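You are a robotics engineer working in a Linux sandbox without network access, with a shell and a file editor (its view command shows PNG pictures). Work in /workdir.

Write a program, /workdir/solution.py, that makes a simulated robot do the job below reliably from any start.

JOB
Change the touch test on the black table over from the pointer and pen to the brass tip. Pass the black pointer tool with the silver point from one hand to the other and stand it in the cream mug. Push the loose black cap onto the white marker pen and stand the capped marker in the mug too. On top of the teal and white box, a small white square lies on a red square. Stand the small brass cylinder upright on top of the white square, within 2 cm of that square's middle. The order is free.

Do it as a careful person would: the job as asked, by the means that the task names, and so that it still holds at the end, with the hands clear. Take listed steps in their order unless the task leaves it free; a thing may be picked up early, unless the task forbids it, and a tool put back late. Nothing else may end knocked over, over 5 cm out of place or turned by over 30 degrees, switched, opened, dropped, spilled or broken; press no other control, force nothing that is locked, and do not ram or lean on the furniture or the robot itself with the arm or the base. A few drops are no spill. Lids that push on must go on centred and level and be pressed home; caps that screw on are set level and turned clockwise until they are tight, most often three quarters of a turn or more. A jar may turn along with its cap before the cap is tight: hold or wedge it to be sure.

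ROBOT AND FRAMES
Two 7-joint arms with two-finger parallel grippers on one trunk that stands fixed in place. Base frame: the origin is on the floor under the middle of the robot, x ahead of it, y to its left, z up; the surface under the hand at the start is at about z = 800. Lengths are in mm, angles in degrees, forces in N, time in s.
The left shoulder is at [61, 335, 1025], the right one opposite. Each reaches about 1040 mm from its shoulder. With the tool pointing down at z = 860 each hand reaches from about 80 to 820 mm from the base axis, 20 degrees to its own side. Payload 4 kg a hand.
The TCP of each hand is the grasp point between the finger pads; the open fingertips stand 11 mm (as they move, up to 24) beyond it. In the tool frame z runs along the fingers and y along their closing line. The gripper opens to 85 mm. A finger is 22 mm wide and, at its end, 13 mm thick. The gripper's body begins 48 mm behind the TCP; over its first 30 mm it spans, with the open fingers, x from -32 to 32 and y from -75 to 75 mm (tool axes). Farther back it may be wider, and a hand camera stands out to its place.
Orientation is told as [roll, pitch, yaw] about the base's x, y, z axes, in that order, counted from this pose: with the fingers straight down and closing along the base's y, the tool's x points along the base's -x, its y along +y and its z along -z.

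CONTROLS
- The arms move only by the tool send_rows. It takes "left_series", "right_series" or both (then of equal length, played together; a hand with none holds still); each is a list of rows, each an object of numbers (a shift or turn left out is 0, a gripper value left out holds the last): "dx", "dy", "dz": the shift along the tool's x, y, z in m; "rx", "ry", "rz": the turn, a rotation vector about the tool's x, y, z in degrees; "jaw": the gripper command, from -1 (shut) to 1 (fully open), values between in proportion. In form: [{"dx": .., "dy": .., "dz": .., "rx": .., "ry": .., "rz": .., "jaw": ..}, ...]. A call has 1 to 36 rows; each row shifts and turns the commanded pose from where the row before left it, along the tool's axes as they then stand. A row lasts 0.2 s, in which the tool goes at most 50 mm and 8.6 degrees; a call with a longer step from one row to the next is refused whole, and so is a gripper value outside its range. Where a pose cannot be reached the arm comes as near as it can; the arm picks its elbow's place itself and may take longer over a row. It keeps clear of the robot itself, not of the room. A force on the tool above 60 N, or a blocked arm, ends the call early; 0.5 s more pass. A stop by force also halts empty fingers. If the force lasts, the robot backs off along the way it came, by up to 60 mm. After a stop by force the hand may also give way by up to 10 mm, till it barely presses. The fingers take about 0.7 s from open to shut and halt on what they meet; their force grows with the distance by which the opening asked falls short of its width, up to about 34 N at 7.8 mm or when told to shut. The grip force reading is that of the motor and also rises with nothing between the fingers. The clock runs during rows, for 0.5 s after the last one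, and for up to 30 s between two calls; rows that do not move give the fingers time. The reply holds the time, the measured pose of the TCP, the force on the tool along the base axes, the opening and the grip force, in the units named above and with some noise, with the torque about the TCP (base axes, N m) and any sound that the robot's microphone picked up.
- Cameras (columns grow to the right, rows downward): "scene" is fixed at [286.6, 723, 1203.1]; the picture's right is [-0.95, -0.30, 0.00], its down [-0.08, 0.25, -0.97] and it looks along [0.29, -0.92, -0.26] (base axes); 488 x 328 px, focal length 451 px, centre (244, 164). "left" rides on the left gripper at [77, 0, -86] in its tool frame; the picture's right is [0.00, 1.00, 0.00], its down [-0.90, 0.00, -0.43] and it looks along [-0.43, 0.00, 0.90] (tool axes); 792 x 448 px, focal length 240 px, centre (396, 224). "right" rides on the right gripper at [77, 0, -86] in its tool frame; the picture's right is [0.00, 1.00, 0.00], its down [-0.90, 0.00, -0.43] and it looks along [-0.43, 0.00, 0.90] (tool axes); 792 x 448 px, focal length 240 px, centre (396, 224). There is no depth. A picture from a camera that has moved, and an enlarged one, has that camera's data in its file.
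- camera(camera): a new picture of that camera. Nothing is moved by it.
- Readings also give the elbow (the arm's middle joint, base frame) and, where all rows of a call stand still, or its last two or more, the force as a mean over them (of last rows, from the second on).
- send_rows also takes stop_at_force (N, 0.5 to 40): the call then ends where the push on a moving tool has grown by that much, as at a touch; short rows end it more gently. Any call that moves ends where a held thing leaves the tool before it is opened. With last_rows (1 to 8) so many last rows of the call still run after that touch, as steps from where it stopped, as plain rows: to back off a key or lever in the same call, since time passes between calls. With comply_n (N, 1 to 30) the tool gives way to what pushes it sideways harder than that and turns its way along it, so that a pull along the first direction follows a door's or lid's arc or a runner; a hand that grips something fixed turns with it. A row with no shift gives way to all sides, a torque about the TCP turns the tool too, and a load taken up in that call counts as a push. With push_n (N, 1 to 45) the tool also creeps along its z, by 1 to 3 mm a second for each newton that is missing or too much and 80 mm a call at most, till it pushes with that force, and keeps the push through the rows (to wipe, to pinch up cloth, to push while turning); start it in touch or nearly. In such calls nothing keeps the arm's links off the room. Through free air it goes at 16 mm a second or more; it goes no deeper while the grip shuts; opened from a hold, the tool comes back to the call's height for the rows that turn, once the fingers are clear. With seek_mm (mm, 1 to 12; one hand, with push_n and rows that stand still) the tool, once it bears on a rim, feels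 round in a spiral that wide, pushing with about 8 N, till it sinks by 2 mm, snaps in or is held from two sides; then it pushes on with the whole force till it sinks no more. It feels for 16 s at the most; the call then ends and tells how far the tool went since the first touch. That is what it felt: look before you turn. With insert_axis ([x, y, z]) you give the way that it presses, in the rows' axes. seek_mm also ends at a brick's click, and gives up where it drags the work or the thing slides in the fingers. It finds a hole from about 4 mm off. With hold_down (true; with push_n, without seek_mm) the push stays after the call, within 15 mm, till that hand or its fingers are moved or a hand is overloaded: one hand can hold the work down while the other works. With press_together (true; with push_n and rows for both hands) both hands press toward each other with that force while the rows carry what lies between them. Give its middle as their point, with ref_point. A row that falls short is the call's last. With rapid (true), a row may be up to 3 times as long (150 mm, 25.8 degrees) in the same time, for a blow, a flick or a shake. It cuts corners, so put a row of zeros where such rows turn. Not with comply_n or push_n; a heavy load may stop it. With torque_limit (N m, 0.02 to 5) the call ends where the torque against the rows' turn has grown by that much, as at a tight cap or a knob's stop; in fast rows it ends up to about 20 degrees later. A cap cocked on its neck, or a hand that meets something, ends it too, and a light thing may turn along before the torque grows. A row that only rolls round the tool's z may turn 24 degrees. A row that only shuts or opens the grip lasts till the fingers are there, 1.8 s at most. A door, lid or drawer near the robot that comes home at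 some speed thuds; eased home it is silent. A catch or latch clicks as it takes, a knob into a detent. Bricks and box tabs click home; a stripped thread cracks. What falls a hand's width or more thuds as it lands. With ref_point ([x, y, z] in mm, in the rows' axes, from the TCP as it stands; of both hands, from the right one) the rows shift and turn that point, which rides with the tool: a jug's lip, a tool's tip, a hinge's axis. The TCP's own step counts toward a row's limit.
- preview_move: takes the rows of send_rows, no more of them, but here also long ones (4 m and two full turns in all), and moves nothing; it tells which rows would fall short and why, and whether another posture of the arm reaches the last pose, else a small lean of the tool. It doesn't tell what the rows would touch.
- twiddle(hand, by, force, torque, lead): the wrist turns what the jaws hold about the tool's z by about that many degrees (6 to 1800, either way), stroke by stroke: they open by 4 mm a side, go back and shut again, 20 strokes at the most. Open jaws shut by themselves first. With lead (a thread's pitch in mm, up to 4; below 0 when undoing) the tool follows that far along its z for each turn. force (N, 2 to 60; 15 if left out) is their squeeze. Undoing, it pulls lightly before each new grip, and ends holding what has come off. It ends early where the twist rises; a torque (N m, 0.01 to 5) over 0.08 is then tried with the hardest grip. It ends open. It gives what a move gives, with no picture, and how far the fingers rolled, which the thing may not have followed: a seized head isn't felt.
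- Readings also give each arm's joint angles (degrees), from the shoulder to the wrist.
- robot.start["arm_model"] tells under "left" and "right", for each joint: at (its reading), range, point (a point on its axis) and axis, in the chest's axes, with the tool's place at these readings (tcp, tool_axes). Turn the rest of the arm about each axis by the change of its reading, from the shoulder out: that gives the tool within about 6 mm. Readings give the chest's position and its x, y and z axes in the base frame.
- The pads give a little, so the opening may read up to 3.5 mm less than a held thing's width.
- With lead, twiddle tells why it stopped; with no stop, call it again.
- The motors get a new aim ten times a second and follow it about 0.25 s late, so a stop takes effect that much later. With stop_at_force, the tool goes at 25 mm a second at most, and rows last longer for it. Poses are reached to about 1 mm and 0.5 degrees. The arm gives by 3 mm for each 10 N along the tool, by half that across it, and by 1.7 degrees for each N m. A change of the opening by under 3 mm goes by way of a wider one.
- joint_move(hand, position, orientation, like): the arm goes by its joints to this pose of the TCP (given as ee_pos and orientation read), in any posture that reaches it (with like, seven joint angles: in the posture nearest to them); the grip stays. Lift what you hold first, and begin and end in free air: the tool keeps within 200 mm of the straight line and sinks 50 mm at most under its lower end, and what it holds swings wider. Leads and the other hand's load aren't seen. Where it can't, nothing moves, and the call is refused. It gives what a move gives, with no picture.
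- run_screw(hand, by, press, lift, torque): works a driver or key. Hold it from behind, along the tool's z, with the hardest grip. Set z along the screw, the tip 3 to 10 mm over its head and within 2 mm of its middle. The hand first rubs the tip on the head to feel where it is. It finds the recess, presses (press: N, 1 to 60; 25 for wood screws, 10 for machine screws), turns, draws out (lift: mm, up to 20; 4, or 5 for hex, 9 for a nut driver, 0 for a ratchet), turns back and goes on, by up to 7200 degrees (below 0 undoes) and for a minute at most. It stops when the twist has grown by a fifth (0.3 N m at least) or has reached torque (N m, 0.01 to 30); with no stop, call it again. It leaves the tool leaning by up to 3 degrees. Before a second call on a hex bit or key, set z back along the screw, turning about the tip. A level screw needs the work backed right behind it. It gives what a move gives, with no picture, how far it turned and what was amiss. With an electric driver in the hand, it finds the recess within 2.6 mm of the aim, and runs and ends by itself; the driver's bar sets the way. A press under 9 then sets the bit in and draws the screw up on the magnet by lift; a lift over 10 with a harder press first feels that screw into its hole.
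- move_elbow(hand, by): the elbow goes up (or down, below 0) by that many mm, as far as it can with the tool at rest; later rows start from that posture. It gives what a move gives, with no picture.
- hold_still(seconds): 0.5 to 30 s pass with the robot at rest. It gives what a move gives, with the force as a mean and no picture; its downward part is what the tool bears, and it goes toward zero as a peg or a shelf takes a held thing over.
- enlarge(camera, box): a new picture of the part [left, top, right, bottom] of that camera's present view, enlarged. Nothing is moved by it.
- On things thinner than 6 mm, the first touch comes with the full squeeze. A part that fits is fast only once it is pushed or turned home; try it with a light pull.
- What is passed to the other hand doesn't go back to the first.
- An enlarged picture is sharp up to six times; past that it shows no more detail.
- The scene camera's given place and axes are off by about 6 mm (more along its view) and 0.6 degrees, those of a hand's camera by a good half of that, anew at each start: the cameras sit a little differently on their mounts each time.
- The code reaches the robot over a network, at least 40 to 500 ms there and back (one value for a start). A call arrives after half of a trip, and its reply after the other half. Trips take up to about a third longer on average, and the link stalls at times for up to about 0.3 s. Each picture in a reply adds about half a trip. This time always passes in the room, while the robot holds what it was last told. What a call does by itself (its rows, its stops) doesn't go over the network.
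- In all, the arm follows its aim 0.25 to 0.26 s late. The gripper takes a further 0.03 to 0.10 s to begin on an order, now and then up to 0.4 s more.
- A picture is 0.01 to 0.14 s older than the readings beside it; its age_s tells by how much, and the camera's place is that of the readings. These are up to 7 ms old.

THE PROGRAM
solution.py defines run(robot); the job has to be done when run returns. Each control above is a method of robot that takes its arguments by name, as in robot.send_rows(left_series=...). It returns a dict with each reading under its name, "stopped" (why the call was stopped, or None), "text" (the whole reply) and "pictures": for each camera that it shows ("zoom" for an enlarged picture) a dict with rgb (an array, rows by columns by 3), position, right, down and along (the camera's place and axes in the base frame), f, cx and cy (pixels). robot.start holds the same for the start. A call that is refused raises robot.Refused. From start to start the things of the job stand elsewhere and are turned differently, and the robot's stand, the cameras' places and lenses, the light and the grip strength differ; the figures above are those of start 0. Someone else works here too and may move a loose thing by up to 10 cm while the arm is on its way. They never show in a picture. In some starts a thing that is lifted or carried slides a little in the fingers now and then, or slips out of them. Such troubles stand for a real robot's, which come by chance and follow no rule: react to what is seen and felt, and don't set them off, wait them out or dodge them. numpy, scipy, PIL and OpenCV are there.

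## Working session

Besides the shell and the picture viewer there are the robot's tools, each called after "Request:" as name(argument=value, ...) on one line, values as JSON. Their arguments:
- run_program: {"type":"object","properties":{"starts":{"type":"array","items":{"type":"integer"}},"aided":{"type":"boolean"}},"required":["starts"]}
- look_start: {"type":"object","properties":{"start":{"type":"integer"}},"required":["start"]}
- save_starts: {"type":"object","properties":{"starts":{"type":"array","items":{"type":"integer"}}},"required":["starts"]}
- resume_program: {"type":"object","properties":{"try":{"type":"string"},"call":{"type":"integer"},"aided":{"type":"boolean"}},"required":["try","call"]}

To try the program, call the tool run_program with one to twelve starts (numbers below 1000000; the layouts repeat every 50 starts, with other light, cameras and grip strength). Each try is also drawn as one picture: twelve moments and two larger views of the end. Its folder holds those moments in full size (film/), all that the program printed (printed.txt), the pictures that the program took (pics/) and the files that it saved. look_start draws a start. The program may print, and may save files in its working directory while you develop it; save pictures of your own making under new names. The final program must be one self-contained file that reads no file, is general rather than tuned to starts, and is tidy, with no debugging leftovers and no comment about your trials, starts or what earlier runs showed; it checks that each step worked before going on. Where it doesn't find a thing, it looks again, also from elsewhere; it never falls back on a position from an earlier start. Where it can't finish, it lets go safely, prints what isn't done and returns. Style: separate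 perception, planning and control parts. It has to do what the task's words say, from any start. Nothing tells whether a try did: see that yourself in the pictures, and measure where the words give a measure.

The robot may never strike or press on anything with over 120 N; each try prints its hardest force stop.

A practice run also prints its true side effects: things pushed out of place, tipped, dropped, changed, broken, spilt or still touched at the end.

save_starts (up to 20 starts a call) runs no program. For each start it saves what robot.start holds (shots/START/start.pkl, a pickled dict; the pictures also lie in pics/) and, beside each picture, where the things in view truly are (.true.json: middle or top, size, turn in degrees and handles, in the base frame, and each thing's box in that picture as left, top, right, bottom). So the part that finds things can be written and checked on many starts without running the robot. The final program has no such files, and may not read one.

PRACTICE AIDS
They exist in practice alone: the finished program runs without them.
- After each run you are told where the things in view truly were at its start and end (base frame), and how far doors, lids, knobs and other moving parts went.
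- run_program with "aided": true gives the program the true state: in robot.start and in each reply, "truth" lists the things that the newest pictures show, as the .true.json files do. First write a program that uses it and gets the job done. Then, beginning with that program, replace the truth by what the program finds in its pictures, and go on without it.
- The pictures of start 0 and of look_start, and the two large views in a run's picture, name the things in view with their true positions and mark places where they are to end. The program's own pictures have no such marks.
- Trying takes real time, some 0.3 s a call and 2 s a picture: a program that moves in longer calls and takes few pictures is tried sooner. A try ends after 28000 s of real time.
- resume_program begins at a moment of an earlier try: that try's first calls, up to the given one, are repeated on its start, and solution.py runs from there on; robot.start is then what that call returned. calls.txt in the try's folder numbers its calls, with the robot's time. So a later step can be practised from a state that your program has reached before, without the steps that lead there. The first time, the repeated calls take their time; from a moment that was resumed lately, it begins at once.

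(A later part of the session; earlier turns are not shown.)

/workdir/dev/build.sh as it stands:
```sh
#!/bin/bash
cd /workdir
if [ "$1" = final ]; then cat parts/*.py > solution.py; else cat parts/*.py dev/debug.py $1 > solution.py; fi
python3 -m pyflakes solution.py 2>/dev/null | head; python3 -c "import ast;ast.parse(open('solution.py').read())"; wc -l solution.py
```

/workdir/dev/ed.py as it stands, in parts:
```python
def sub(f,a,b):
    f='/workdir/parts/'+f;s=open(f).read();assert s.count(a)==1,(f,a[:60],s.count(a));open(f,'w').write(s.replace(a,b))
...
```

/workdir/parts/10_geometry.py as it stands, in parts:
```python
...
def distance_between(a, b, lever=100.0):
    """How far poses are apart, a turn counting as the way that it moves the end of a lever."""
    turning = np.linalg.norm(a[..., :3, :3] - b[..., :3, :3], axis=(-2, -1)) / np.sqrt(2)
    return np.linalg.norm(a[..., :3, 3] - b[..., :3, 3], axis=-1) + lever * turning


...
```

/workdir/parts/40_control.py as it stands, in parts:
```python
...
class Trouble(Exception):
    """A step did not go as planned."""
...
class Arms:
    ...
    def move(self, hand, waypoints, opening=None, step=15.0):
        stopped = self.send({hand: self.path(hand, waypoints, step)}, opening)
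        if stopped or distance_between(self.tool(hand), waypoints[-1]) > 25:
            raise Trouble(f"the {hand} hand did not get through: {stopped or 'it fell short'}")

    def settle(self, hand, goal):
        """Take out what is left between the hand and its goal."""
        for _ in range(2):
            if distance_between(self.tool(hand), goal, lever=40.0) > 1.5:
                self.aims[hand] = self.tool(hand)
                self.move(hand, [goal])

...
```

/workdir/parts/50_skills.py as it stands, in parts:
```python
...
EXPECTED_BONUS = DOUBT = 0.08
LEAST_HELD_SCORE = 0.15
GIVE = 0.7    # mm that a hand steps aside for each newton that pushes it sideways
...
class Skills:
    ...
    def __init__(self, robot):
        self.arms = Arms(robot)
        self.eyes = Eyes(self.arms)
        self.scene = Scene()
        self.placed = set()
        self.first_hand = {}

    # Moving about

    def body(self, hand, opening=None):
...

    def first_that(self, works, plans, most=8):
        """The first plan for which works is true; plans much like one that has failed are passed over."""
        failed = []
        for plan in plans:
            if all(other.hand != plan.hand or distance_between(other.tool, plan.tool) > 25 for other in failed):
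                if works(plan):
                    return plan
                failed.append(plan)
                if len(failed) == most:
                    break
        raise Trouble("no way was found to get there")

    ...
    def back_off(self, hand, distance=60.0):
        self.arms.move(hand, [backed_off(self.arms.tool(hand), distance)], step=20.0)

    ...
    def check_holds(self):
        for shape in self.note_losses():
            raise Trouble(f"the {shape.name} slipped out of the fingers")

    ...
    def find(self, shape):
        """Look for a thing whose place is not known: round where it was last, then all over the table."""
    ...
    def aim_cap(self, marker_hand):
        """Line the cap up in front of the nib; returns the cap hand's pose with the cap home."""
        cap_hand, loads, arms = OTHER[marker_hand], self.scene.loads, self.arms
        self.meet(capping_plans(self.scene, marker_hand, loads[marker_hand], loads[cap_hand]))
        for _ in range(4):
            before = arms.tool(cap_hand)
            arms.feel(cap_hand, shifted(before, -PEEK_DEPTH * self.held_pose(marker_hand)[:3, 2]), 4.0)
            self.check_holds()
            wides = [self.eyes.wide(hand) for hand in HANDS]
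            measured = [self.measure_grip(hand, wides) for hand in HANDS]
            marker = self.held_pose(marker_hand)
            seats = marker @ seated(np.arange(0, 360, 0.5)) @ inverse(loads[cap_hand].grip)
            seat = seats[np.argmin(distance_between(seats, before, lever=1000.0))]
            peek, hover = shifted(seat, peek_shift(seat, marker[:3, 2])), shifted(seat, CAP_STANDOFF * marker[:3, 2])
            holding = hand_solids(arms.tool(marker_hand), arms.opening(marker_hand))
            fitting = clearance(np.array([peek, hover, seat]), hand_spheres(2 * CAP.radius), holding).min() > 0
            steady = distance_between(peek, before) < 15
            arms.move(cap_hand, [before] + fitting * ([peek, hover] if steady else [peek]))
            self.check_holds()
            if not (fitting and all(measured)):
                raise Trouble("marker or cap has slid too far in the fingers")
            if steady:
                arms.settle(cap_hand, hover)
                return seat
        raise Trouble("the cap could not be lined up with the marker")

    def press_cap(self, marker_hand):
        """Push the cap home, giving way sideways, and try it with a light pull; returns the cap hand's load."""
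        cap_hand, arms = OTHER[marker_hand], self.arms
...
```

```bash
cd /workdir; cat parts/60_job.py; cat dev/debug.py; cat dev/lg.sh; cat dev/ed.py
```

```text
# ======================================================================================
# The job
# ======================================================================================

LEAST_IN_MUG_SCORE = {POINTER: 0.12, CAPPED: 0.17}
SQUARE_TOLERANCE = 12.0
ROUNDS, TRIES = 5, 3


def exists(plans, limit=9.0):
    return any(plan.cost < limit for plan in itertools.islice(plans, 1))


class Job(Skills):
    """The three tasks. Each goes on from the present state, so that it can be called again after trouble."""

    def __init__(self, robot):
        super().__init__(robot)
        self.receiver = None
        self.capped = False
        self.blocked_spots = []
        self.front_down = {}    # which way round each thing has been held over the mug

    def take_stock(self):
        views = self.survey()
        if self.recognise(BOX, views, BOX_AREA):
            self.recognise(WHITE_SQUARE, views, around(self.scene.poses[BOX][:3, 3], 150))
        for shape in (MUG, MARKER, POINTER, BRASS, CAP):
            self.recognise(shape, views, WORK_AREA)
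        self.find(BOX)

    def free_hands(self, *needed):
        for hand, load in list(self.scene.loads.items()):
            if load.shape not in needed:
                self.set_aside(hand)

    # The mug

    def mug_floor(self):
        self.find(MUG)
        return along(self.scene.poses[MUG], MUG_DEPTH)

    def mug_plans(self, hand, load):
        goals, costs = mug_goals(self.scene, load, self.blocked_spots)
        return put_plans(self.scene, hand, self.arms.tool(hand), load, goals, costs, MUG_DEPTH + 35)

    def check_mug(self, shape):
        """Look into the mug from several sides; returns whether a thing stands in it."""
        top, wides, views = self.mug_floor() + (MUG_DEPTH + 20) * Z, [], []
        for _ in range(4):
            hand = self.peer_at(top, used=[view.eye for view in wides], slant=38)
            wides.append(self.eyes.wide(hand))
            views += self.eyes.close(wides[-1], outline_points(MUG, self.scene.poses[MUG]), 50.0)
            if len(views) < 2:
                continue
            self.confirm(MUG, wides[-2:])
            pose, score = fit_in_mug(shape, self.scene.poses[MUG], views[-2:], self.front_down[shape])
            if score > LEAST_IN_MUG_SCORE[shape]:
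                self.scene.poses[shape] = pose
                self.scene.last_seen.pop(shape, None)
                self.placed.add(shape)
                return True
        return False

    def stand_in_mug(self, shape, hands, ends, helpers=()):
        floor = self.mug_floor()
        if shape in self.front_down and shape in self.scene.last_seen and self.check_mug(shape):
            return
        hand = self.take(shape, hands, lambda h: fit_to_stand(h, shape, ends, floor),
                         lambda h, load: exists(self.mug_plans(h, load)), helpers)
        load = self.scene.loads[hand]
        plan = self.bring_over(hand, MUG, lambda: self.mug_plans(hand, load))
        self.front_down[shape] = load.grip[2, 2] > 0
        short = self.lower(plan)
        foot = along(self.held_pose(hand), shape.length * self.front_down[shape])
        self.recognise(MUG, [self.eyes.wide(OTHER[hand])], around(self.mug_floor(), 120))
        if short > 12 or np.linalg.norm((foot - self.mug_floor())[:2]) > MUG_BORE:
            self.blocked_spots.append(foot)
            self.arms.move(hand, [plan.hover])
            raise Trouble(f"the {shape.name} did not go down into the mug")
        self.let_go(plan)
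        self.blocked_spots.clear()
        self.scene.forget(shape)
        if not self.check_mug(shape):
            raise Trouble(f"the {shape.name} is not to be seen in the mug")

    def stow_pointer(self):
        self.free_hands(POINTER)
        self.mug_floor()
        if self.receiver is None:
            hands = [self.first_hand[POINTER]] if POINTER in self.first_hand else HANDS
            giver = self.take(POINTER, hands, lambda _: POINTER_FRONT,
                              lambda hand, load: exists(handover_plans(self.scene, hand, load)))
            load = self.take_over_pointer(giver)
            self.receiver = OTHER[giver]
            self.hand_on(giver, load)
        self.stand_in_mug(POINTER, [self.receiver], POINTER_BUTT)

    def cap_grasps(self, hand):
        """Grasps of the cap's closed end with which the capped marker can be stood in the mug."""
        frames, costs = CAP_END
        return frames, fit_to_stand(hand, CAPPED, (seated(0.0) @ frames, costs), self.mug_floor())[1]

    def find_cap_mouth(self):
        """Look at one end of the cap to see whether it is the open one."""
        cap = self.scene.poses[CAP]
        hand = self.peer_at(CAP.middle(cap), facing=cap[:3, 2])
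        views = self.look(hand, CAP, cap)
        self.confirm(CAP, views)
        cap = self.scene.poses[CAP]
        facing = cap if (views[0].eye - CAP.middle(cap)) @ cap[:3, 2] > 0 else cap @ CAP.reversal
        self.scene.poses[CAP] = facing if shows_mouth(facing, views[-1]) else facing @ CAP.reversal

    def choose_cap_hand(self):
        def effort(hand):
            ways = (self.ways_to_take(CAP, [hand], self.cap_grasps),
                    self.ways_to_take(MARKER, [OTHER[hand]], lambda _: MARKER_MIDDLE))
            return sum(next((plan.cost for plan in way), 20.0) for way in ways)

        held = self.scene.holder(CAP) or OTHER.get(self.scene.holder(MARKER))
        if held:
            return held
        self.find(MARKER)
        return min(HANDS, key=effort)

    def stow_marker(self):
        self.free_hands(MARKER, CAP, CAPPED)
        if not self.capped:
            if self.scene.holder(CAP) is None:
                self.find(CAP)
                if CAP in self.first_hand or abs(self.scene.poses[CAP][2, 2]) < 0.9:
                    self.find_cap_mouth()
            cap_hand = self.choose_cap_hand()
            marker_hand = OTHER[cap_hand]
            self.take(CAP, [cap_hand], self.cap_grasps, lambda _, load: load.grip[2, 2] > 0.1, [marker_hand])
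            cap = self.scene.loads[cap_hand]
            self.take(MARKER, [marker_hand], lambda _: MARKER_MIDDLE,
                      lambda hand, load: exists(capping_plans(self.scene, hand, load, cap)), [cap_hand])
            if self.scene.holder(CAP) is None:
                return
            load = self.press_cap(marker_hand)
            self.capped = True
            self.hand_on(marker_hand, load)
        self.stand_in_mug(CAPPED, HANDS, CAPPED_END)

    # The white square

    def square_plans(self, hand, load):
        return put_plans(self.scene, hand, self.arms.tool(hand), load, *square_goals(self.scene), 35)

    def brass_is_set(self):
        if BRASS not in self.scene.poses:
            return False
        brass, square = self.scene.poses[BRASS], self.scene.poses[WHITE_SQUARE]
        offset = BRASS.middle(brass) - square[:3, 3] - BRASS.length / 2 * Z
        return abs(brass[2, 2]) > 0.95 and abs(offset[2]) < 3 and np.linalg.norm(offset) < SQUARE_TOLERANCE

    def check_square(self):
        """Look whether the brass cylinder stands on the white square."""
        square = self.scene.poses[WHITE_SQUARE][:3, 3]
        self.scene.poses[BRASS] = make_pose(square) @ BRASS.rests[0].pose
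        self.placed.discard(BRASS)
        hand = self.peer_at(square + 20 * Z, slant=45)
        views = self.look(hand, BRASS, self.scene.poses[BRASS])
        self.confirm(BRASS, views)
        self.confirm(WHITE_SQUARE, views)
        if self.brass_is_set():
            self.placed.add(BRASS)

    def set_brass(self):
        self.free_hands(BRASS)
        self.find(WHITE_SQUARE)
        if self.scene.holder(BRASS) is None:
            self.find(BRASS)
        if not self.brass_is_set():
            square = self.scene.poses[WHITE_SQUARE][:3, 3]
            hand = self.take(BRASS, HANDS, lambda h: fit_to_stand(h, BRASS, BRASS_TOP, square),
                             lambda h, load: exists(self.square_plans(h, load)))
            plan = self.bring_over(hand, WHITE_SQUARE, lambda: self.square_plans(hand, self.scene.loads[hand]))
            if abs(self.lower(plan)) > 8:
                self.arms.move(hand, [plan.hover])
                raise Trouble("the brass cylinder did not come down on the white square")
            self.let_go(plan)
        self.check_square()

    # The whole

    def attempt(self, step, *arguments):
        try:
            step(*arguments)
        except (Trouble, self.arms.robot.Refused) as trouble:
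            self.note_losses()
            print("Trouble:", trouble)

    def release(self, hand):
        """Set down whatever a hand still holds, if need be right where the hand is."""
        self.attempt(self.set_aside, hand)
        if self.scene.loads.pop(hand, None):
            tool = self.arms.tool(hand)
            self.arms.feel(hand, shifted(tool, (TABLE_Z - tool[2, 3]) * Z), 3.0)
            self.arms.set_opening(hand, self.arms.opening(hand) + 20)
            self.back_off(hand)

    def do(self):
        tasks = {POINTER: (self.stow_pointer, "the pointer is not passed over and standing in the mug"),
                 CAPPED: (self.stow_marker, "the marker is not capped and standing in the mug"),
                 BRASS: (self.set_brass, "the brass cylinder is not standing on the white square")}
        self.attempt(self.take_stock)
        for _ in range(ROUNDS if BOX in self.scene.poses else 0):
            for shape, (task, _) in tasks.items():
                for _ in range(TRIES):
                    if shape not in self.placed:
                        self.attempt(task)
                self.attempt(self.free_hands)
            if self.placed == set(tasks):
                break
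        for hand in HANDS:
            self.attempt(self.release, hand)
        for hand in HANDS:
            self.attempt(self.go_home, hand)
        missing = [report for shape, (_, report) in tasks.items() if shape not in self.placed]
        print("Not done: " + "; ".join(missing) if missing else "Done.")


def run(robot):
    Job(robot).do()


# ---------------------------------------------------------------- development logging
import pickle, time, traceback
np.set_printoptions(precision=1, suppress=True, linewidth=250)
_LOG = open('log.txt', 'a')
_J = [None]
_DUMP = []
_NAMES = {'pointer': 'black pointer tool', 'marker': 'white marker pen', 'capped marker': 'white marker pen', 'cap': 'black marker cap',
          'brass cylinder': 'brass test cylinder', 'mug': 'mug', 'box': 'teal and white box', 'white square': 'white square'}
_T = {}
_N = [0]
def _log(*a):
    print(f"[{_N[0]} {_J[0].arms.reply.get('time_s', 0):.0f}s c{time.process_time():.0f}]", *a, file=_LOG, flush=True)
def _desc(hand, t):
    z = t[:3, 2]
    return f'{hand[0]}{t[:3,3].round()} tilt {angle_between(-Z,z):.0f} az {bearing(z):.0f} tw {twist_of(hand,t):.0f}'
def _gd(g):
    return f'o{g[:3,3]} ax{np.degrees(np.arctan2(g[0,2],g[2,2])):.1f}'
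class _Spy:
    def __init__(self, robot):
        self._r, self.start, self.Refused = robot, robot.start, robot.Refused
    def __getattr__(self, name):
        f = getattr(self._r, name)
        def call(**k):
            r = f(**k); _N[0] += 1
            for t in r.get('truth') or []: _T[t['name']] = t
            ex = [l for l in r['text'].split('\n') if l and not l.startswith(('left_', 'right_', 'chest', 'time_s')) and 'allow' not in l]
            if name == 'preview_move':
                if 'fall short' in r['text']: _log('  preview:', r['text'][:230].replace('\n', ' '))
            elif name not in ('camera', 'enlarge'):
                _J[0].arms.reply = r
                for h in HANDS:
                    if h + '_series' in k or k.get('hand') == h:
                        t = _J[0].arms.tool(h)
                        _log('   ', name[:4], len(k.get(h + '_series', [])), k.get('stop_at_force', ''), _desc(h, t), 'w', r[h + '_gripper_width'], r[h + '_grip_force'], 'F', r[h + '_ft_force'],
                             'q', np.round(r[h + '_joint angles']).astype(int).tolist(), 'de', int(np.linalg.norm(elbow_and_wrist(h, t)[0] - r[h + '_elbow'])), r['stopped'] or '', ex or '')
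            return r
        return call
def _wrap(cls, name, before=None, after=None):
    f = getattr(cls, name)
    def g(self, *a, **k):
        if before: before(self, *a, **k)
        try:
            r = f(self, *a, **k)
        except Trouble as e:
            if not getattr(e, 'seen', 0): e.seen = 1; _log('TROUBLE in', name, e)
            raise
        if after: after(self, r, *a, **k)
        return r
    setattr(cls, name, g)
def _nm(a): return ' '.join(x.name if isinstance(x, Shape) else x for x in a if isinstance(x, (Shape, str)))
for _n in 'pick lay_down bring_over take_over_pointer check_square press_cap aim_cap watch go_home let_go hand_on stow_pointer stow_marker set_brass check_mug confirm find lower'.split():
    if hasattr(Job, _n):
        _wrap(Job, _n, None if _n in ('find', 'go_home', 'confirm') else (lambda n: lambda s, *a, **k: _log(n, _nm(a)))(_n))
def _rec(s, r, shape, views, area):
    t = _T.get(_NAMES[shape.name]); p = s.scene.poses.get(shape)
    sc = None if p is None else round(fit_resting(shape, p, views, 0.3, 1.0)[1], 2)
    _log('  recognise', shape.name, r, sc, None if p is None else (shape.middle(p), round(float(bearing(p[:3, 2]))), round(p[2, 2])), t and (t['centre'], t['yaw'], t['tilt']))
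    if not r: _dump('rec', shape=shape.name, views=views, area=area, pose=p, truth=t)
_wrap(Job, 'recognise', after=_rec)
def _dump(kind, views, **k):
    vs = [dict(png=cv2.imencode('.png', v.rgb)[1], f=v.f, cx=v.cx, cy=v.cy, pose=v.pose, hand=v.hand, hands=v.hands) for v in views]
    with open('dump.pkl', 'ab') as f: pickle.dump(dict(kind=kind, n=_N[0], views=vs, **k), f)
_fit_held = fit_held
def fit_held(shape, grip, views, holder):
    g, s = _fit_held(shape, grip, views, holder)
    t = _T.get(_NAMES[shape.name]); w = _J[0].arms.tool(holder) @ g
    _log('  held', shape.name, holder, len(views), f'{s:.2f}', _gd(grip), '->', _gd(g), '| mid', along(w, 64.5 if shape is CAPPED else shape.length / 2), f'tilt {angle_between(w[:3,2], Z):.1f}', t and (t['centre'], t['yaw'], t['tilt']))
    _dump('held', views, shape=shape.name, grip=grip, fit=g, score=s, holder=holder, truth=t)
    return g, s
_fit_in_mug = fit_in_mug
def fit_in_mug(shape, mug, views, fd):
    p, s = _fit_in_mug(shape, mug, views, fd)
    t = _T.get(_NAMES[shape.name])
    _log('  in mug', shape.name, f'{s:.2f}', along(p, 64.5 if shape is CAPPED else shape.length / 2), f'tilt {angle_between(p[:3,2], Z):.1f}', t and (t['centre'], t['yaw'], t['tilt']))
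    _dump('mug', views, shape=shape.name, mug=mug, fit=p, score=s, truth=t)
    return p, s
_wrap(Job, 'approach', lambda s, p: _log('  plan', f'{p.cost:.1f}', _desc(p.hand, p.tool), p.opening, '' if p.grip is None else _gd(p.grip)))
def run(robot):
    job = _J[0] = Job(_Spy(robot))
    for t in robot.start.get('truth') or []: _T[t['name']] = t
    try:
        job.do()
    except Exception:
        _log(traceback.format_exc()); print(traceback.format_exc()[-600:])
    _log('END', [s.name for s in job.placed]); print('placed', len(job.placed), 'calls', _N[0], 'cpu', int(time.process_time()))
#!/bin/bash
# compact log: lg.sh run [all]
f=$(ls -d /workdir/runs/$1*)
for d in $f; do echo "== $d"; if [ -z "$2" ]; then grep -v '     send\|     hold' $d/log.txt | grep -v '\] watch\|\] let_go\|\] lower' | sed 's/array//g; s/  */ /g' | cut -c1-210; else sed 's/array//g; s/  */ /g' $d/log.txt| cut -c1-220; fi; done
def sub(f,a,b):
    f='/workdir/parts/'+f;s=open(f).read();assert s.count(a)==1,(f,a[:60],s.count(a));open(f,'w').write(s.replace(a,b))
def between(f,a,b,new):
    """replace from the start of a up to (not including) b"""
    f='/workdir/parts/'+f;s=open(f).read();assert s.count(a)==1,(f,a,s.count(a));i=s.index(a);j=len(s) if b is None else s.index(b,i+len(a));open(f,'w').write(s[:i]+new+s[j:])
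```

```bash
cd /workdir/dev; cat > e1.py <<'EOF'
from ed import *
f='50_skills.py'
sub(f,'LEAST_HELD_SCORE = 0.15','LEAST_HELD_SCORE = 0.19')
sub(f,'''        self.first_hand = {}

''','''        self.first_hand = {}
        self.failed_picks = []

''')
sub(f,'''    def first_that(self, works, plans, most=8):
        """The first plan for which works is true; plans much like one that has failed are passed over."""
        failed = []
        for plan in plans:
            if all(other.hand != plan.hand or distance_between(other.tool, plan.tool) > 25 for other in failed):
''','''    def first_that(self, works, plans, most=8, shunned=()):
        """The first plan for which works is true; plans much like one that has failed are passed over."""
        failed = []
        for plan in plans:
            if all(other.hand != plan.hand or distance_between(other.tool, plan.tool) > 25 for other in [*shunned, *failed]):
''')
sub(f,'''        for _ in range(4):
            self.find(shape)
            plan, expected = self.first_that(approach_alone, planner()), self.scene.poses[shape]
''','''        shunned, self.failed_picks = self.failed_picks, []
        for _ in range(4):
            self.find(shape)
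            plan, expected = self.first_that(approach_alone, planner(), shunned=shunned), self.scene.poses[shape]
''')
sub(f,'''            self.back_off(hand)
            raise Trouble(f"the fingers met something on their way to the {shape.name}")
''','''            self.failed_picks = [*shunned, plan]
            self.back_off(hand)
            raise Trouble(f"the hand met something on its way to the {shape.name}")
''')
EOF
python3 e1.py; cd ..; dev/build.sh
```

```text
2202 solution.py
```

Request:
run_program(starts=[0,3,6,2], aided=true)

```text
start 0: the program ran to its end; ended at 191 s after 103 calls; force stops 0; side effects: marker is still touched; marker/cap is still touched; picture: runs/019_start0/film.png
truly, at the start (base frame, mm): black pointer tool middle [770.0, -274.0, 811.0], turned -89.0 degrees; mug middle [674.0, -322.0, 847.0], turned -173.0 degrees; white marker pen middle [622.0, -136.0, 808.0], turned -2.0 degrees; brass test cylinder middle [556.0, 130.0, 820.0], turned 112.0 degrees; white square middle [690.0, 190.0, 894.0], turned 0.0 degrees; black marker cap middle [499.0, -180.0, 821.0], turned 0.0 degrees; red test square middle [690.0, 190.0, 886.0], turned 0.0 degrees; lamp head middle [698.0, 285.0, 1375.0], turned to 0.0 degrees (shut -25.0, open 25.0); teal and white box middle [703.0, 217.0, 840.0], turned -1.0 degrees; lower lamp arm middle [648.0, 513.0, 1084.0], turned to 0.0 degrees (shut -20.0, open 20.0)
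truly, at the end (base frame, mm): black pointer tool middle [684.0, -310.0, 864.0], turned -36.0 degrees; mug middle [674.0, -322.0, 847.0], turned -173.0 degrees; white marker pen middle [425.0, 12.0, 896.0], turned 83.0 degrees; brass test cylinder middle [556.0, 130.0, 820.0], turned 112.0 degrees; white square middle [690.0, 190.0, 894.0], turned 0.0 degrees; black marker cap middle [444.0, 73.0, 930.0], turned 18.0 degrees; red test square middle [690.0, 190.0, 886.0], turned 0.0 degrees; teal and white box middle [703.0, 217.0, 840.0], turned -1.0 degrees
truly, parts that move: lamp head turns from -25 (shut) to 25 (open) degrees: 0 at the start, 0 to 0 on the way, 0 at the end; lower lamp arm turns from -20 (shut) to 20 (open) degrees: 0 at the start, 0 to 0 on the way, 0 at the end; lamp swivel foot turns from -60 (shut) to 60 (open) degrees: 0 at the start, 0 to 0 on the way, 0 at the end; upper lamp arm turns from -25 (shut) to 25 (open) degrees: 0 at the start, 0 to 0 on the way, 0 at the end
self.press_cap(marker_hand)
  File "solution.py", line 2160, in g
    r = f(self, *a, **k)
  File "solution.py", line 1855, in press_cap
    seat, axis = self.aim_cap(marker_hand), self.held_pose(marker_hand)[:3, 2]
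                 ~~~~~~~~~~~~^^^^^^^^^^^^^
  File "solution.py", line 2160, in g
    r = f(self, *a, **k)
  File "solution.py", line 1843, in aim_cap
    arms.move(cap_hand, [before] + fitting * ([peek, hover] if steady else [peek]))
                                   ~~~~~~~~^~~~~~~~~~~~~~~~~~~~~~~~~~~~~~~~~~~~~~~
TypeError: can't multiply sequence by non-int of type 'numpy.bool'

placed 1 calls 103 cpu 47

start 3: the program ran to its end; ended at 181 s after 101 calls; force stops 0; side effects: marker is still touched; marker/cap is still touched; picture: runs/019_start3/film.png
truly, at the start (base frame, mm): black pointer tool middle [868.0, -35.0, 811.0], turned 28.0 degrees; mug middle [643.0, -187.0, 847.0], turned 88.0 degrees; white marker pen middle [572.0, -86.0, 808.0], turned -2.0 degrees; brass test cylinder middle [505.0, -74.0, 820.0], turned 128.0 degrees; white square middle [640.0, 240.0, 894.0], turned 0.0 degrees; red test square middle [640.0, 240.0, 886.0], turned 0.0 degrees; black marker cap middle [449.0, -130.0, 821.0], turned 0.0 degrees; teal and white box middle [653.0, 267.0, 840.0], turned -1.0 degrees; lamp head middle [648.0, 335.0, 1375.0], turned to 0.0 degrees (shut -25.0, open 25.0); camera lead middle [828.0, 239.0, 1028.0]
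truly, at the end (base frame, mm): black pointer tool middle [633.0, -192.0, 865.0], turned -64.0 degrees; mug middle [643.0, -187.0, 847.0], turned 88.0 degrees; white marker pen middle [432.0, 72.0, 906.0], turned 90.0 degrees; brass test cylinder middle [505.0, -74.0, 820.0], turned 128.0 degrees; white square middle [640.0, 240.0, 894.0], turned 0.0 degrees; black marker cap middle [454.0, 123.0, 952.0], turned 14.0 degrees; red test square middle [640.0, 240.0, 886.0], turned 0.0 degrees; teal and white box middle [653.0, 267.0, 840.0], turned -1.0 degrees; camera lead middle [828.0, 239.0, 1028.0]
truly, parts that move: lamp head turns from -25 (shut) to 25 (open) degrees: 0 at the start, 0 to 0 on the way, 0 at the end; lamp swivel foot turns from -60 (shut) to 60 (open) degrees: 0 at the start, 0 to 0 on the way, 0 at the end; lower lamp arm turns from -20 (shut) to 20 (open) degrees: 0 at the start, 0 to 0 on the way, 0 at the end; upper lamp arm turns from -25 (shut) to 25 (open) degrees: 0 at the start, 0 to 0 on the way, 0 at the end
self.press_cap(marker_hand)
  File "solution.py", line 2160, in g
    r = f(self, *a, **k)
  File "solution.py", line 1855, in press_cap
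    seat, axis = self.aim_cap(marker_hand), self.held_pose(marker_hand)[:3, 2]
                 ~~~~~~~~~~~~^^^^^^^^^^^^^
  File "solution.py", line 2160, in g
    r = f(self, *a, **k)
  File "solution.py", line 1843, in aim_cap
    arms.move(cap_hand, [before] + fitting * ([peek, hover] if steady else [peek]))
                                   ~~~~~~~~^~~~~~~~~~~~~~~~~~~~~~~~~~~~~~~~~~~~~~~
TypeError: can't multiply sequence by non-int of type 'numpy.bool'

placed 1 calls 101 cpu 47

start 6: the program ran to its end; ended at 117 s after 78 calls; force stops 0; side effects: marker is still touched; marker/cap is still touched; picture: runs/019_start6/film.png
truly, at the start (base frame, mm): black pointer tool middle [796.0, -56.0, 811.0], turned -100.0 degrees; mug middle [629.0, -249.0, 847.0], turned 94.0 degrees; white marker pen middle [622.0, -86.0, 808.0], turned -2.0 degrees; brass test cylinder middle [860.0, -5.0, 820.0], turned 31.0 degrees; white square middle [690.0, 240.0, 894.0], turned 0.0 degrees; black marker cap middle [499.0, -130.0, 821.0], turned 0.0 degrees; red test square middle [690.0, 240.0, 886.0], turned 0.0 degrees; teal and white box middle [703.0, 267.0, 840.0], turned -1.0 degrees; lamp head middle [698.0, 335.0, 1375.0], turned to 0.0 degrees (shut -25.0, open 25.0)
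truly, at the end (base frame, mm): black pointer tool middle [790.0, 26.0, 811.0], turned -132.0 degrees; mug middle [629.0, -249.0, 847.0], turned 94.0 degrees; white marker pen middle [424.0, 12.0, 897.0], turned 82.0 degrees; brass test cylinder middle [860.0, -5.0, 820.0], turned 31.0 degrees; white square middle [690.0, 240.0, 894.0], turned 0.0 degrees; black marker cap middle [444.0, 74.0, 929.0], turned 9.0 degrees; red test square middle [690.0, 240.0, 886.0], turned 0.0 degrees; teal and white box middle [703.0, 267.0, 840.0], turned -1.0 degrees
truly, parts that move: lamp head turns from -25 (shut) to 25 (open) degrees: 0 at the start, 0 to 0 on the way, 0 at the end; lamp swivel foot turns from -60 (shut) to 60 (open) degrees: 0 at the start, 0 to 0 on the way, 0 at the end; lower lamp arm turns from -20 (shut) to 20 (open) degrees: 0 at the start, 0 to 0 on the way, 0 at the end
Trouble: the fingers did not close properly on the pointer
Trouble: the pointer is no longer where it was
Trouble: the pointer slipped out of the fingers
Trouble: the right hand did not get through: stopped in row 1 (right hand): the held thing left the tool; the commanded pose is now the measured one
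self.press_cap(marker_hand)
  File "solution.py", line 2160, in g
    r = f(self, *a, **k)
  File "solution.py", line 1855, in press_cap
    seat, axis = self.aim_cap(marker_hand), self.held_pose(marker_hand)[:3, 2]
                 ~~~~~~~~~~~~^^^^^^^^^^^^^
  File "solution.py", line 2160, in g
    r = f(self, *a, **k)
  File "solution.py", line 1843, in aim_cap
    arms.move(cap_hand, [before] + fitting * ([peek, hover] if steady else [peek]))
                                   ~~~~~~~~^~~~~~~~~~~~~~~~~~~~~~~~~~~~~~~~~~~~~~~
TypeError: can't multiply sequence by non-int of type 'numpy.bool'

placed 0 calls 78 cpu 40

start 2: the program ran to its end; ended at 94 s after 44 calls; force stops 0; side effects: marker is still touched; marker/cap is still touched; picture: runs/019_start2/film.png
truly, at the start (base frame, mm): black pointer tool middle [850.0, -12.0, 811.0], turned 68.0 degrees; mug middle [722.0, -83.0, 847.0], turned -174.0 degrees; white marker pen middle [572.0, -136.0, 808.0], turned -2.0 degrees; brass test cylinder middle [497.0, 126.0, 820.0], turned 133.0 degrees; white square middle [640.0, 190.0, 894.0], turned 0.0 degrees; red test square middle [640.0, 190.0, 886.0], turned 0.0 degrees; teal and white box middle [653.0, 217.0, 840.0], turned -1.0 degrees; black marker cap middle [449.0, -180.0, 821.0], turned 0.0 degrees; lamp head middle [648.0, 285.0, 1375.0], turned to 0.0 degrees (shut -25.0, open 25.0); camera lead middle [828.0, 189.0, 1028.0]; lower lamp arm middle [598.0, 513.0, 1084.0], turned to 0.0 degrees (shut -20.0, open 20.0); lamp swivel foot middle [658.0, 428.0, 890.0], turned to 0.0 degrees (shut -60.0, open 60.0); upper lamp arm middle [593.0, 519.0, 1245.0], turned to 0.0 degrees (shut -25.0, open 25.0)
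truly, at the end (base frame, mm): black pointer tool middle [850.0, -12.0, 811.0], turned 68.0 degrees; mug middle [722.0, -83.0, 847.0], turned -174.0 degrees; white marker pen middle [422.0, 16.0, 901.0], turned 89.0 degrees; brass test cylinder middle [497.0, 126.0, 820.0], turned 133.0 degrees; white square middle [640.0, 190.0, 894.0], turned 0.0 degrees; black marker cap middle [446.0, 66.0, 947.0], turned 53.0 degrees; red test square middle [640.0, 190.0, 886.0], turned 0.0 degrees; teal and white box middle [653.0, 217.0, 840.0], turned -1.0 degrees; camera lead middle [828.0, 189.0, 1028.0]; lamp swivel foot middle [658.0, 428.0, 890.0], turned to 0.0 degrees (shut -60.0, open 60.0)
truly, parts that move: lamp head turns from -25 (shut) to 25 (open) degrees: 0 at the start, 0 to 0 on the way, 0 at the end; lower lamp arm turns from -20 (shut) to 20 (open) degrees: 0 at the start, 0 to 0 on the way, 0 at the end; lamp swivel foot turns from -60 (shut) to 60 (open) degrees: 0 at the start, 0 to 0 on the way, 0 at the end; upper lamp arm turns from -25 (shut) to 25 (open) degrees: 0 at the start, 0 to 0 on the way, 0 at the end
Trouble: no way was found to get there
Trouble: no way was found to get there
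Trouble: no way was found to get there
self.press_cap(marker_hand)
  File "solution.py", line 2160, in g
    r = f(self, *a, **k)
  File "solution.py", line 1855, in press_cap
    seat, axis = self.aim_cap(marker_hand), self.held_pose(marker_hand)[:3, 2]
                 ~~~~~~~~~~~~^^^^^^^^^^^^^
  File "solution.py", line 2160, in g
    r = f(self, *a, **k)
  File "solution.py", line 1843, in aim_cap
    arms.move(cap_hand, [before] + fitting * ([peek, hover] if steady else [peek]))
                                   ~~~~~~~~^~~~~~~~~~~~~~~~~~~~~~~~~~~~~~~~~~~~~~~
TypeError: can't multiply sequence by non-int of type 'numpy.bool'

placed 0 calls 44 cpu 41
```

```bash
cd /workdir/dev; cat > e1.py <<'EOF'
from ed import *
f='50_skills.py'
sub(f,'''            arms.move(cap_hand, [before] + fitting * ([peek, hover] if steady else [peek]))
            self.check_holds()
            if not (fitting and all(measured)):
                raise Trouble("marker or cap has slid too far in the fingers")
            if steady:
                arms.settle(cap_hand, hover)
                return seat
''','''            if not (fitting and all(measured)):
                arms.move(cap_hand, [before])
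                raise Trouble("marker or cap has slid too far in the fingers")
            arms.move(cap_hand, [before, peek, hover] if steady else [before, peek])
            self.check_holds()
            if steady:
                arms.settle(cap_hand, hover)
                return seat
''')
EOF
python3 e1.py; cd ..; dev/build.sh; dev/lg.sh 019_start2 | head -70; dev/lg.sh 019_start6 all | head -90
```

```text
2203 solution.py
== /workdir/runs/019_start2
[9 10s c6] recognise box True 0.7 (([653.2, 216.5, 880. ]), 0, 1) ([653.0, 217.0, 840.0], -1.0, 0)
[9 10s c6] recognise white square True 0.58 (([640.5, 190. , 897. ]), 0, 1) ([640.0, 190.0, 894.0], 0.0, 0)
[9 10s c7] recognise mug True 0.63 (([740.2, -80.8, 847.5]), 0, -1) ([722.0, -83.0, 847.0], -174.0, 0)
[9 10s c10] recognise marker True 0.51 (([ 571.8, -136.5, 808.5]), 88, 0) ([572.0, -136.0, 808.0], -2.0, 90)
[9 10s c13] recognise pointer True 0.49 (([850.3, -11.8, 811. ]), 68, 0) ([850.0, -12.0, 811.0], 68.0, 0)
[9 10s c15] recognise brass cylinder True 0.64 (([497.5, 125.8, 820. ]), 0, -1) ([497.0, 126.0, 820.0], 133.0, 0)
[9 10s c24] recognise cap True 0.49 (([ 450.2, -179.8, 821. ]), 0, -1) ([449.0, -180.0, 821.0], 0.0, 0)
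[9 10s c24] stow_pointer 
[9 10s c24] pick pointer
[11 38s c26] plan 6.3 l[844. -7. 828.] tilt 31 az -51 tw -67 85.0 o[48.5 0. 47.7] ax-120.0
[11 38s c27] TROUBLE in pick no way was found to get there
[11 38s c27] stow_pointer 
[11 38s c27] pick pointer
[11 38s c29] plan 6.3 l[844. -7. 828.] tilt 31 az -51 tw -67 85.0 o[48.5 0. 47.7] ax-120.0
[11 38s c30] TROUBLE in pick no way was found to get there
[11 38s c30] stow_pointer 
[11 38s c30] pick pointer
[11 38s c32] plan 6.3 l[844. -7. 828.] tilt 31 az -51 tw -67 85.0 o[48.5 0. 47.7] ax-120.0
[11 38s c33] TROUBLE in pick no way was found to get there
[11 38s c33] stow_marker 
[11 38s c33] pick cap
[13 48s c34] plan 0.3 l[ 447. -174. 842.] tilt 35 az -60 tw -60 44.0 o[ 5.7 -0. 3.7] ax-35.0
[17 52s c37] recognise cap True 0.74 (([ 450.6, -179.6, 821. ]), 0, -1) ([449.0, -180.0, 821.0], 0.0, 0)
[21 63s c37] pick marker
[23 68s c38] plan 0.9 r[ 572. -143. 826.] tilt 0 az 60 tw 88 44.0 o[-58. -0. 17.5] ax90.0
[27 72s c39] recognise marker True 0.53 (([ 572. , -135. , 808.5]), 88, 0) ([572.0, -136.0, 808.0], -2.0, 90)
[32 81s c39] press_cap right
[32 81s c39] aim_cap right
[42 92s c41] held cap left 2 0.48 o[5.7 0. 3.7] ax-35.0 -> o[ 5.6 -1. 3.7] ax-34.2 | mid [446.5 66.3 946.3] tilt 112.7 ([446.0, 66.0, 947.0], 53.0, 66)
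[44 92s c42] held marker right 2 0.42 o[-57. -0. 17.5] ax90.0 -> o[-58. -0. 16.9] ax89.4 | mid [422.9 16. 901.1] tilt 66.6 ([422.0, 16.0, 901.0], 89.0, 66)
[44 92s c42] Traceback (most recent call last):
 File "solution.py", line 2199, in run
 job.do()
 ~~~~~~^^
 File "solution.py", line 2102, in do
 self.attempt(task)
 ~~~~~~~~~~~~^^^^^^
 File "solution.py", line 2079, in attempt
 step(*arguments)
 ~~~~^^^^^^^^^^^^
 File "solution.py", line 2160, in g
 r = f(self, *a, **k)
 File "solution.py", line 2030, in stow_marker
 load = self.press_cap(marker_hand)
 File "solution.py", line 2160, in g
 r = f(self, *a, **k)
 File "solution.py", line 1855, in press_cap
 seat, axis = self.aim_cap(marker_hand), self.held_pose(marker_hand)[:3, 2]
 ~~~~~~~~~~~~^^^^^^^^^^^^^
 File "solution.py", line 2160, in g
 r = f(self, *a, **k)
 File "solution.py", line 1843, in aim_cap
 arms.move(cap_hand, [before] + fitting * ([peek, hover] if steady else [peek]))
 ~~~~~~~~^~~~~~~~~~~~~~~~~~~~~~~~~~~~~~~~~~~~~~~
TypeError: can't multiply sequence by non-int of type 'numpy.bool'

[44 92s c42] END []
== /workdir/runs/019_start6
[1 3s c1] send 13 l[ 400. 170. 1041.] tilt 0 az 90 tw -90 w 85.2 0.1 F [-0.4, 0.2, 0.7] q [3, 12, -27, 95, 6, 74, 59] de 34 
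[1 3s c1] send 13 r[ 400. -200. 1039.] tilt 0 az -135 tw 90 w 85.3 0.0 F [-0.1, 0.7, -1.0] q [2, 10, -22, 98, 4, 73, 65] de 25 
[4 7s c1] send 15 l[ 420. 110. 1021.] tilt 20 az -20 tw 0 w 85.2 0.2 F [0.1, 0.1, 0.1] q [18, 5, -19, 110, 10, 46, -42] de 15 
[4 7s c1] send 15 r[ 420. -220. 1020.] tilt 20 az 10 tw -0 w 85.3 0.0 F [1.1, 1.6, 0.0] q [3, -2, -16, 117, 4, 45, -21] de 4 
[7 9s c1] send 6 l[ 600. 41. 1021.] tilt 35 az -25 tw -10 w 85.2 0.0 F [0.4, -0.5, 0.1] q [18, 23, -16, 94, 19, 30, -34] de 35 
[7 9s c1] send 6 r[ 620. -231. 1019.] tilt 35 az 10 tw -0 w 85.3 0.0 F [0.1, 0.7, -0.6] q [1, 17, -11, 103, 9, 26, -18] de 21 
[9 9s c6] recognise box True 0.69 (([703.5, 266.8, 880. ]), 0, 1) ([703.0, 267.0, 840.0], -1.0, 0)
[9 9s c7] recognise white square True 0.55 (([690.5, 239.2, 897. ]), 0, 1) ([690.0, 240.0, 894.0], 0.0, 0)
[9 9s c8] recognise mug True 0.65 (([ 629.8, -266.8, 847.5]), 0, -1) ([629.0, -249.0, 847.0], 94.0, 0)
[9 9s c10] recognise marker True 0.47 (([622.2, -86. , 808.5]), 88, 0) ([622.0, -86.0, 808.0], -2.0, 90)
[9 9s c13] recognise pointer True 0.52 (([796.7, -56.2, 811. ]), -99, 0) ([796.0, -56.0, 811.0], -100.0, 0)
[9 9s c14] recognise brass cylinder True 0.62 (([859.2, -5.8, 820. ]), 0, -1) ([860.0, -5.0, 820.0], 31.0, 0)
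[9 9s c23] recognise cap True 0.5 (([ 500., -130., 821.]), 0, -1) ([499.0, -130.0, 821.0], 0.0, 0)
[9 9s c23] stow_pointer 
[9 9s c23] pick pointer
[11 34s c24] send 8 l[464. 299. 951.] tilt 15 az -30 tw -30 w 85.2 0.0 F [0.1, -0.1, 0.2] q [-30, 14, -34, 115, 1, 40, 27] de 47 
[11 34s c24] plan 2.0 r[794. -63. 828.] tilt 30 az 69 tw 69 56.0 o[48.5 0. 47.7] ax-120.0
[13 38s c24] send 14 r[788. -79. 894.] tilt 30 az 69 tw 69 w 56.1 0.1 F [-0.4, -0.3, 0.2] q [-1, 66, -40, 38, 12, 63, 54] de 80 
[15 38s c25] recognise pointer True 0.56 (([796.2, -56.2, 811. ]), -100, 0) ([796.0, -56.0, 811.0], -100.0, 0)
[16 40s c25] send 3 r[789. -74. 871.] tilt 30 az 68 tw 68 w 56.6 0.0 F [0.8, 0.1, 0.3] q [-1, 68, -39, 40, 12, 60, 53] de 81 
[17 43s c25] send 12 5.0 r[793. -63. 827.] tilt 30 az 68 tw 68 w 56.6 0.1 F [-0.1, -0.3, 0.6] q [0, 71, -38, 40, 13, 57, 54] de 83 
[18 45s c25] send 2 r[794. -63. 827.] tilt 30 az 68 tw 68 w 0.0 22.9 F [-0.7, -0.2, -0.1] q [0, 71, -38, 40, 13, 57, 54] de 83 
[20 47s c25] send 2 r[794. -63. 827.] tilt 30 az 68 tw 68 w 56.2 0.1 F [0.6, 0.2, -0.1] q [0, 71, -38, 40, 13, 57, 54] de 83 
[21 48s c25] send 4 r[787. -79. 885.] tilt 30 az 68 tw 68 w 56.2 0.0 F [0.2, 0.2, -0.1] q [-2, 66, -39, 40, 12, 61, 53] de 80 
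[21 48s c25] TROUBLE in pick the fingers did not close properly on the pointer
[21 48s c25] stow_pointer 
[21 48s c25] pick pointer
[21 48s c25] plan 1.6 r[792. -64. 829.] tilt 30 az 56 tw 56 56.0 o[48.5 -0. 49.7] ax-120.0
[23 50s c26] send 4 r[781. -80. 897.] tilt 30 az 56 tw 56 w 56.2 0.0 F [0.1, -0.6, 1.7] q [-2, 60, -36, 51, 13, 51, 38] de 85 
[26 50s c26] recognise pointer False 0.04 (([796.1, -57. , 810.3]), -112, 0) ([792.0, 25.0, 811.0], -97.0, 0)
[26 50s c27] TROUBLE in confirm the pointer is no longer where it was
[26 50s c27] stow_pointer 
[26 50s c27] pick pointer
[26 50s c27] watch right
[28 53s c27] send 3 r[ 737. -118. 930.] tilt 30 az 40 tw 60 w 85.3 0.2 F [-1.1, -0.4, -0.7] q [-5, 47, -33, 72, 17, 39, 36] de 93 
[30 53s c28] recognise pointer True 0.44 (([792.3, 24.5, 811. ]), -97, 0) ([792.0, 25.0, 811.0], -97.0, 0)
[30 53s c28] plan 2.6 r[786. 19. 830.] tilt 31 az 46 tw 61 64.0 o[48.5 -0. 49.7] ax-120.0
[32 57s c28] send 4 r[774. 3. 897.] tilt 31 az 46 tw 61 w 64.1 0.0 F [0.1, -0.1, 0.9] q [8, 59, -30, 53, 18, 44, 33] de 73 
[34 57s c29] recognise pointer True 0.59 (([792.3, 24.5, 811. ]), -97, 0) ([792.0, 25.0, 811.0], -97.0, 0)
[35 60s c29] send 3 r[778. 9. 873.] tilt 31 az 45 tw 61 w 64.1 0.1 F [-0.4, 0.5, -1.1] q [10, 61, -30, 53, 18, 42, 32] de 77 
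[36 61s c29] send 2 r[777. 11. 872.] tilt 31 az 45 tw 61 w 64.1 0.0 F [0.4, 1.0, 0.6] q [10, 60, -29, 54, 18, 41, 32] de 73 
[37 64s c29] send 12 5.0 r[785. 19. 830.] tilt 31 az 45 tw 61 w 64.1 0.1 F [-0.5, 0.1, 0.1] q [11, 65, -28, 52, 19, 38, 32] de 76 
[38 65s c29] send 2 r[785. 19. 831.] tilt 31 az 45 tw 60 w 25.3 28.0 F [0.4, 0.0, 2.9] q [11, 65, -28, 52, 19, 38, 31] de 70 
[40 67s c29] send 5 r[777. 11. 878.] tilt 31 az 45 tw 60 w 0.0 21.7 F [0.7, -0.2, -0.8] q [10, 60, -29, 53, 18, 42, 31] de 75 
[41 68s c30] TROUBLE in pick the pointer slipped out of the fingers
[41 68s c30] stow_marker 
[41 68s c30] pick cap
[43 70s c31] send 14 r[777. 11. 878.] tilt 31 az 45 tw 60 w 0.0 21.9 F [0.4, 0.7, 0.4] q [10, 60, -29, 53, 18, 42, 31] de 75 stopped in row 1 (right hand): the held thing left the tool; the commanded pose is now the meas
[43 70s c31] TROUBLE in go_home the right hand did not get through: stopped in row 1 (right hand): the held thing left the tool; the commanded pose is now the measured one
[43 70s c31] stow_marker 
[43 70s c31] pick cap
[45 75s c32] send 14 r[ 466. -300. 950.] tilt 15 az 30 tw 30 w 0.0 21.9 F [-1.0, -0.6, -0.3] q [-26, 14, -30, 114, 0, 41, 29] de 44 
[45 75s c32] plan 0.5 l[ 496. -123. 840.] tilt 45 az -60 tw -60 44.0 o[ 7.1 -0. 4.9] ax-45.0
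[47 78s c32] send 10 l[ 483. -101. 908.] tilt 45 az -60 tw -60 w 44.5 0.0 F [-0.2, -0.8, -0.3] q [16, 35, -30, 114, 3, -7, 21] de 91 
[49 78s c35] recognise cap True 0.57 (([ 501.3, -130.3, 821. ]), 0, -1) ([499.0, -130.0, 821.0], 0.0, 0)
[50 83s c36] send 3 l[ 489. -109. 884.] tilt 45 az -60 tw -60 w 44.5 0.1 F [-0.6, 0.0, -0.4] q [19, 38, -28, 113, 3, -10, 22] de 92 
[51 84s c36] send 2 l[ 489. -108. 882.] tilt 45 az -60 tw -60 w 44.5 0.1 F [0.1, -0.2, 0.7] q [18, 39, -28, 113, 4, -10, 22] de 96 
[52 86s c36] send 11 5.0 l[ 497. -123. 840.] tilt 45 az -60 tw -60 w 44.5 0.1 F [0.4, -0.1, -0.4] q [21, 45, -26, 111, 4, -15, 23] de 96 
[53 88s c36] send 2 l[ 498. -124. 840.] tilt 45 az -60 tw -60 w 19.9 28.3 F [0.3, 0.8, 2.0] q [21, 45, -26, 111, 4, -15, 23] de 96 
[54 89s c36] send 5 l[ 490. -110. 887.] tilt 45 az -60 tw -60 w 19.9 27.2 F [0.0, 0.2, -0.4] q [18, 38, -28, 112, 4, -9, 22] de 92 
[54 89s c36] pick marker
[56 93s c36] send 15 l[466. 300. 949.] tilt 15 az -29 tw -30 w 19.9 27.8 F [-0.3, -0.1, 0.2] q [-29, 14, -33, 114, 2, 40, 27] de 45 
[56 93s c36] plan 0.8 r[622. -92. 826.] tilt 0 az 60 tw 88 44.0 o[-58. -0. 17.5] ax90.0
[58 97s c36] send 13 r[622. -93. 896.] tilt 0 az -118 tw 88 w 44.5 0.0 F [0.1, -0.6, 0.7] q [9, 52, -34, 60, 27, 75, 50] de 87 
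[60 97s c37] recognise marker True 0.49 (([621.8, -85.5, 808.5]), 88, 0) ([622.0, -86.0, 808.0], -2.0, 90)
[61 97s c38] recognise brass cylinder False 0.2 (([859.2, -5.8, 820. ]), 0, -1) ([860.0, -5.0, 820.0], 31.0, 0)
[62 100s c38] send 3 r[621. -92. 871.] tilt 0 az -92 tw 88 w 44.5 0.1 F [0.2, 0.3, 0.2] q [9, 54, -33, 62, 28, 72, 49] de 88 
[63 102s c38] send 12 5.0 r[622. -92. 827.] tilt 0 az -92 tw 88 w 44.5 0.0 F [-0.5, -0.4, -0.2] q [9, 56, -32, 65, 29, 66, 48] de 92 
[64 104s c38] send 2 r[622. -92. 827.] tilt 0 az -92 tw 88 w 16.4 28.3 F [0.3, -0.1, 0.7] q [9, 56, -32, 65, 29, 66, 48] de 92 
[66 106s c38] send 5 r[622. -92. 876.] tilt 0 az -92 tw 88 w 16.4 27.9 F [0.3, 0.3, -0.7] q [9, 53, -32, 61, 27, 72, 50] de 87 
[66 106s c38] press_cap right
[66 106s c38] aim_cap right
[69 109s c39] send 11 r[421. -1. 911.] tilt 30 az 100 tw 45 w 16.4 27.8 F [0.0, 0.0, -1.0] q [-5, 36, -45, 104, -5, 37, 18] de 128 
[71 113s c39] send 13 l[476. 111. 947.] tilt 61 az -92 tw 4 w 19.3 28.0 F [0.1, 0.4, 0.0] q [-37, 47, -46, 108, -41, 46, 29] de 168 
[72 115s c39] send 9 4.0 l[454. 90. 937.] tilt 60 az -92 tw 4 w 19.5 27.9 F [-0.3, 0.6, -0.3] q [-36, 48, -49, 113, -44, 40, 32] de 176 
[76 115s c39] held cap left 2 0.52 o[ 7.1 -0. 4.9] ax-45.0 -> o[5.9 0.3 3.7] ax-44.2 | mid [444.7 73.9 927.9] tilt 108.7 ([444.0, 74.0, 929.0], 9.0, 73)
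[78 115s c40] held marker right 2 0.40 o[-58. -0. 17.5] ax90.0 -> o[-57.5 -0.6 17.5] ax90.0 | mid [424.6 11.9 897.7] tilt 73.9 ([424.0, 12.0, 897.0], 82.0, 74)
[78 115s c40] Traceback (most recent call last):
 File "solution.py", line 2199, in run
 job.do()
 ~~~~~~^^
 File "solution.py", line 2102, in do
 self.attempt(task)
 ~~~~~~~~~~~~^^^^^^
 File "solution.py", line 2079, in attempt
 step(*arguments)
 ~~~~^^^^^^^^^^^^
 File "solution.py", line 2160, in g
 r = f(self, *a, **k)
```

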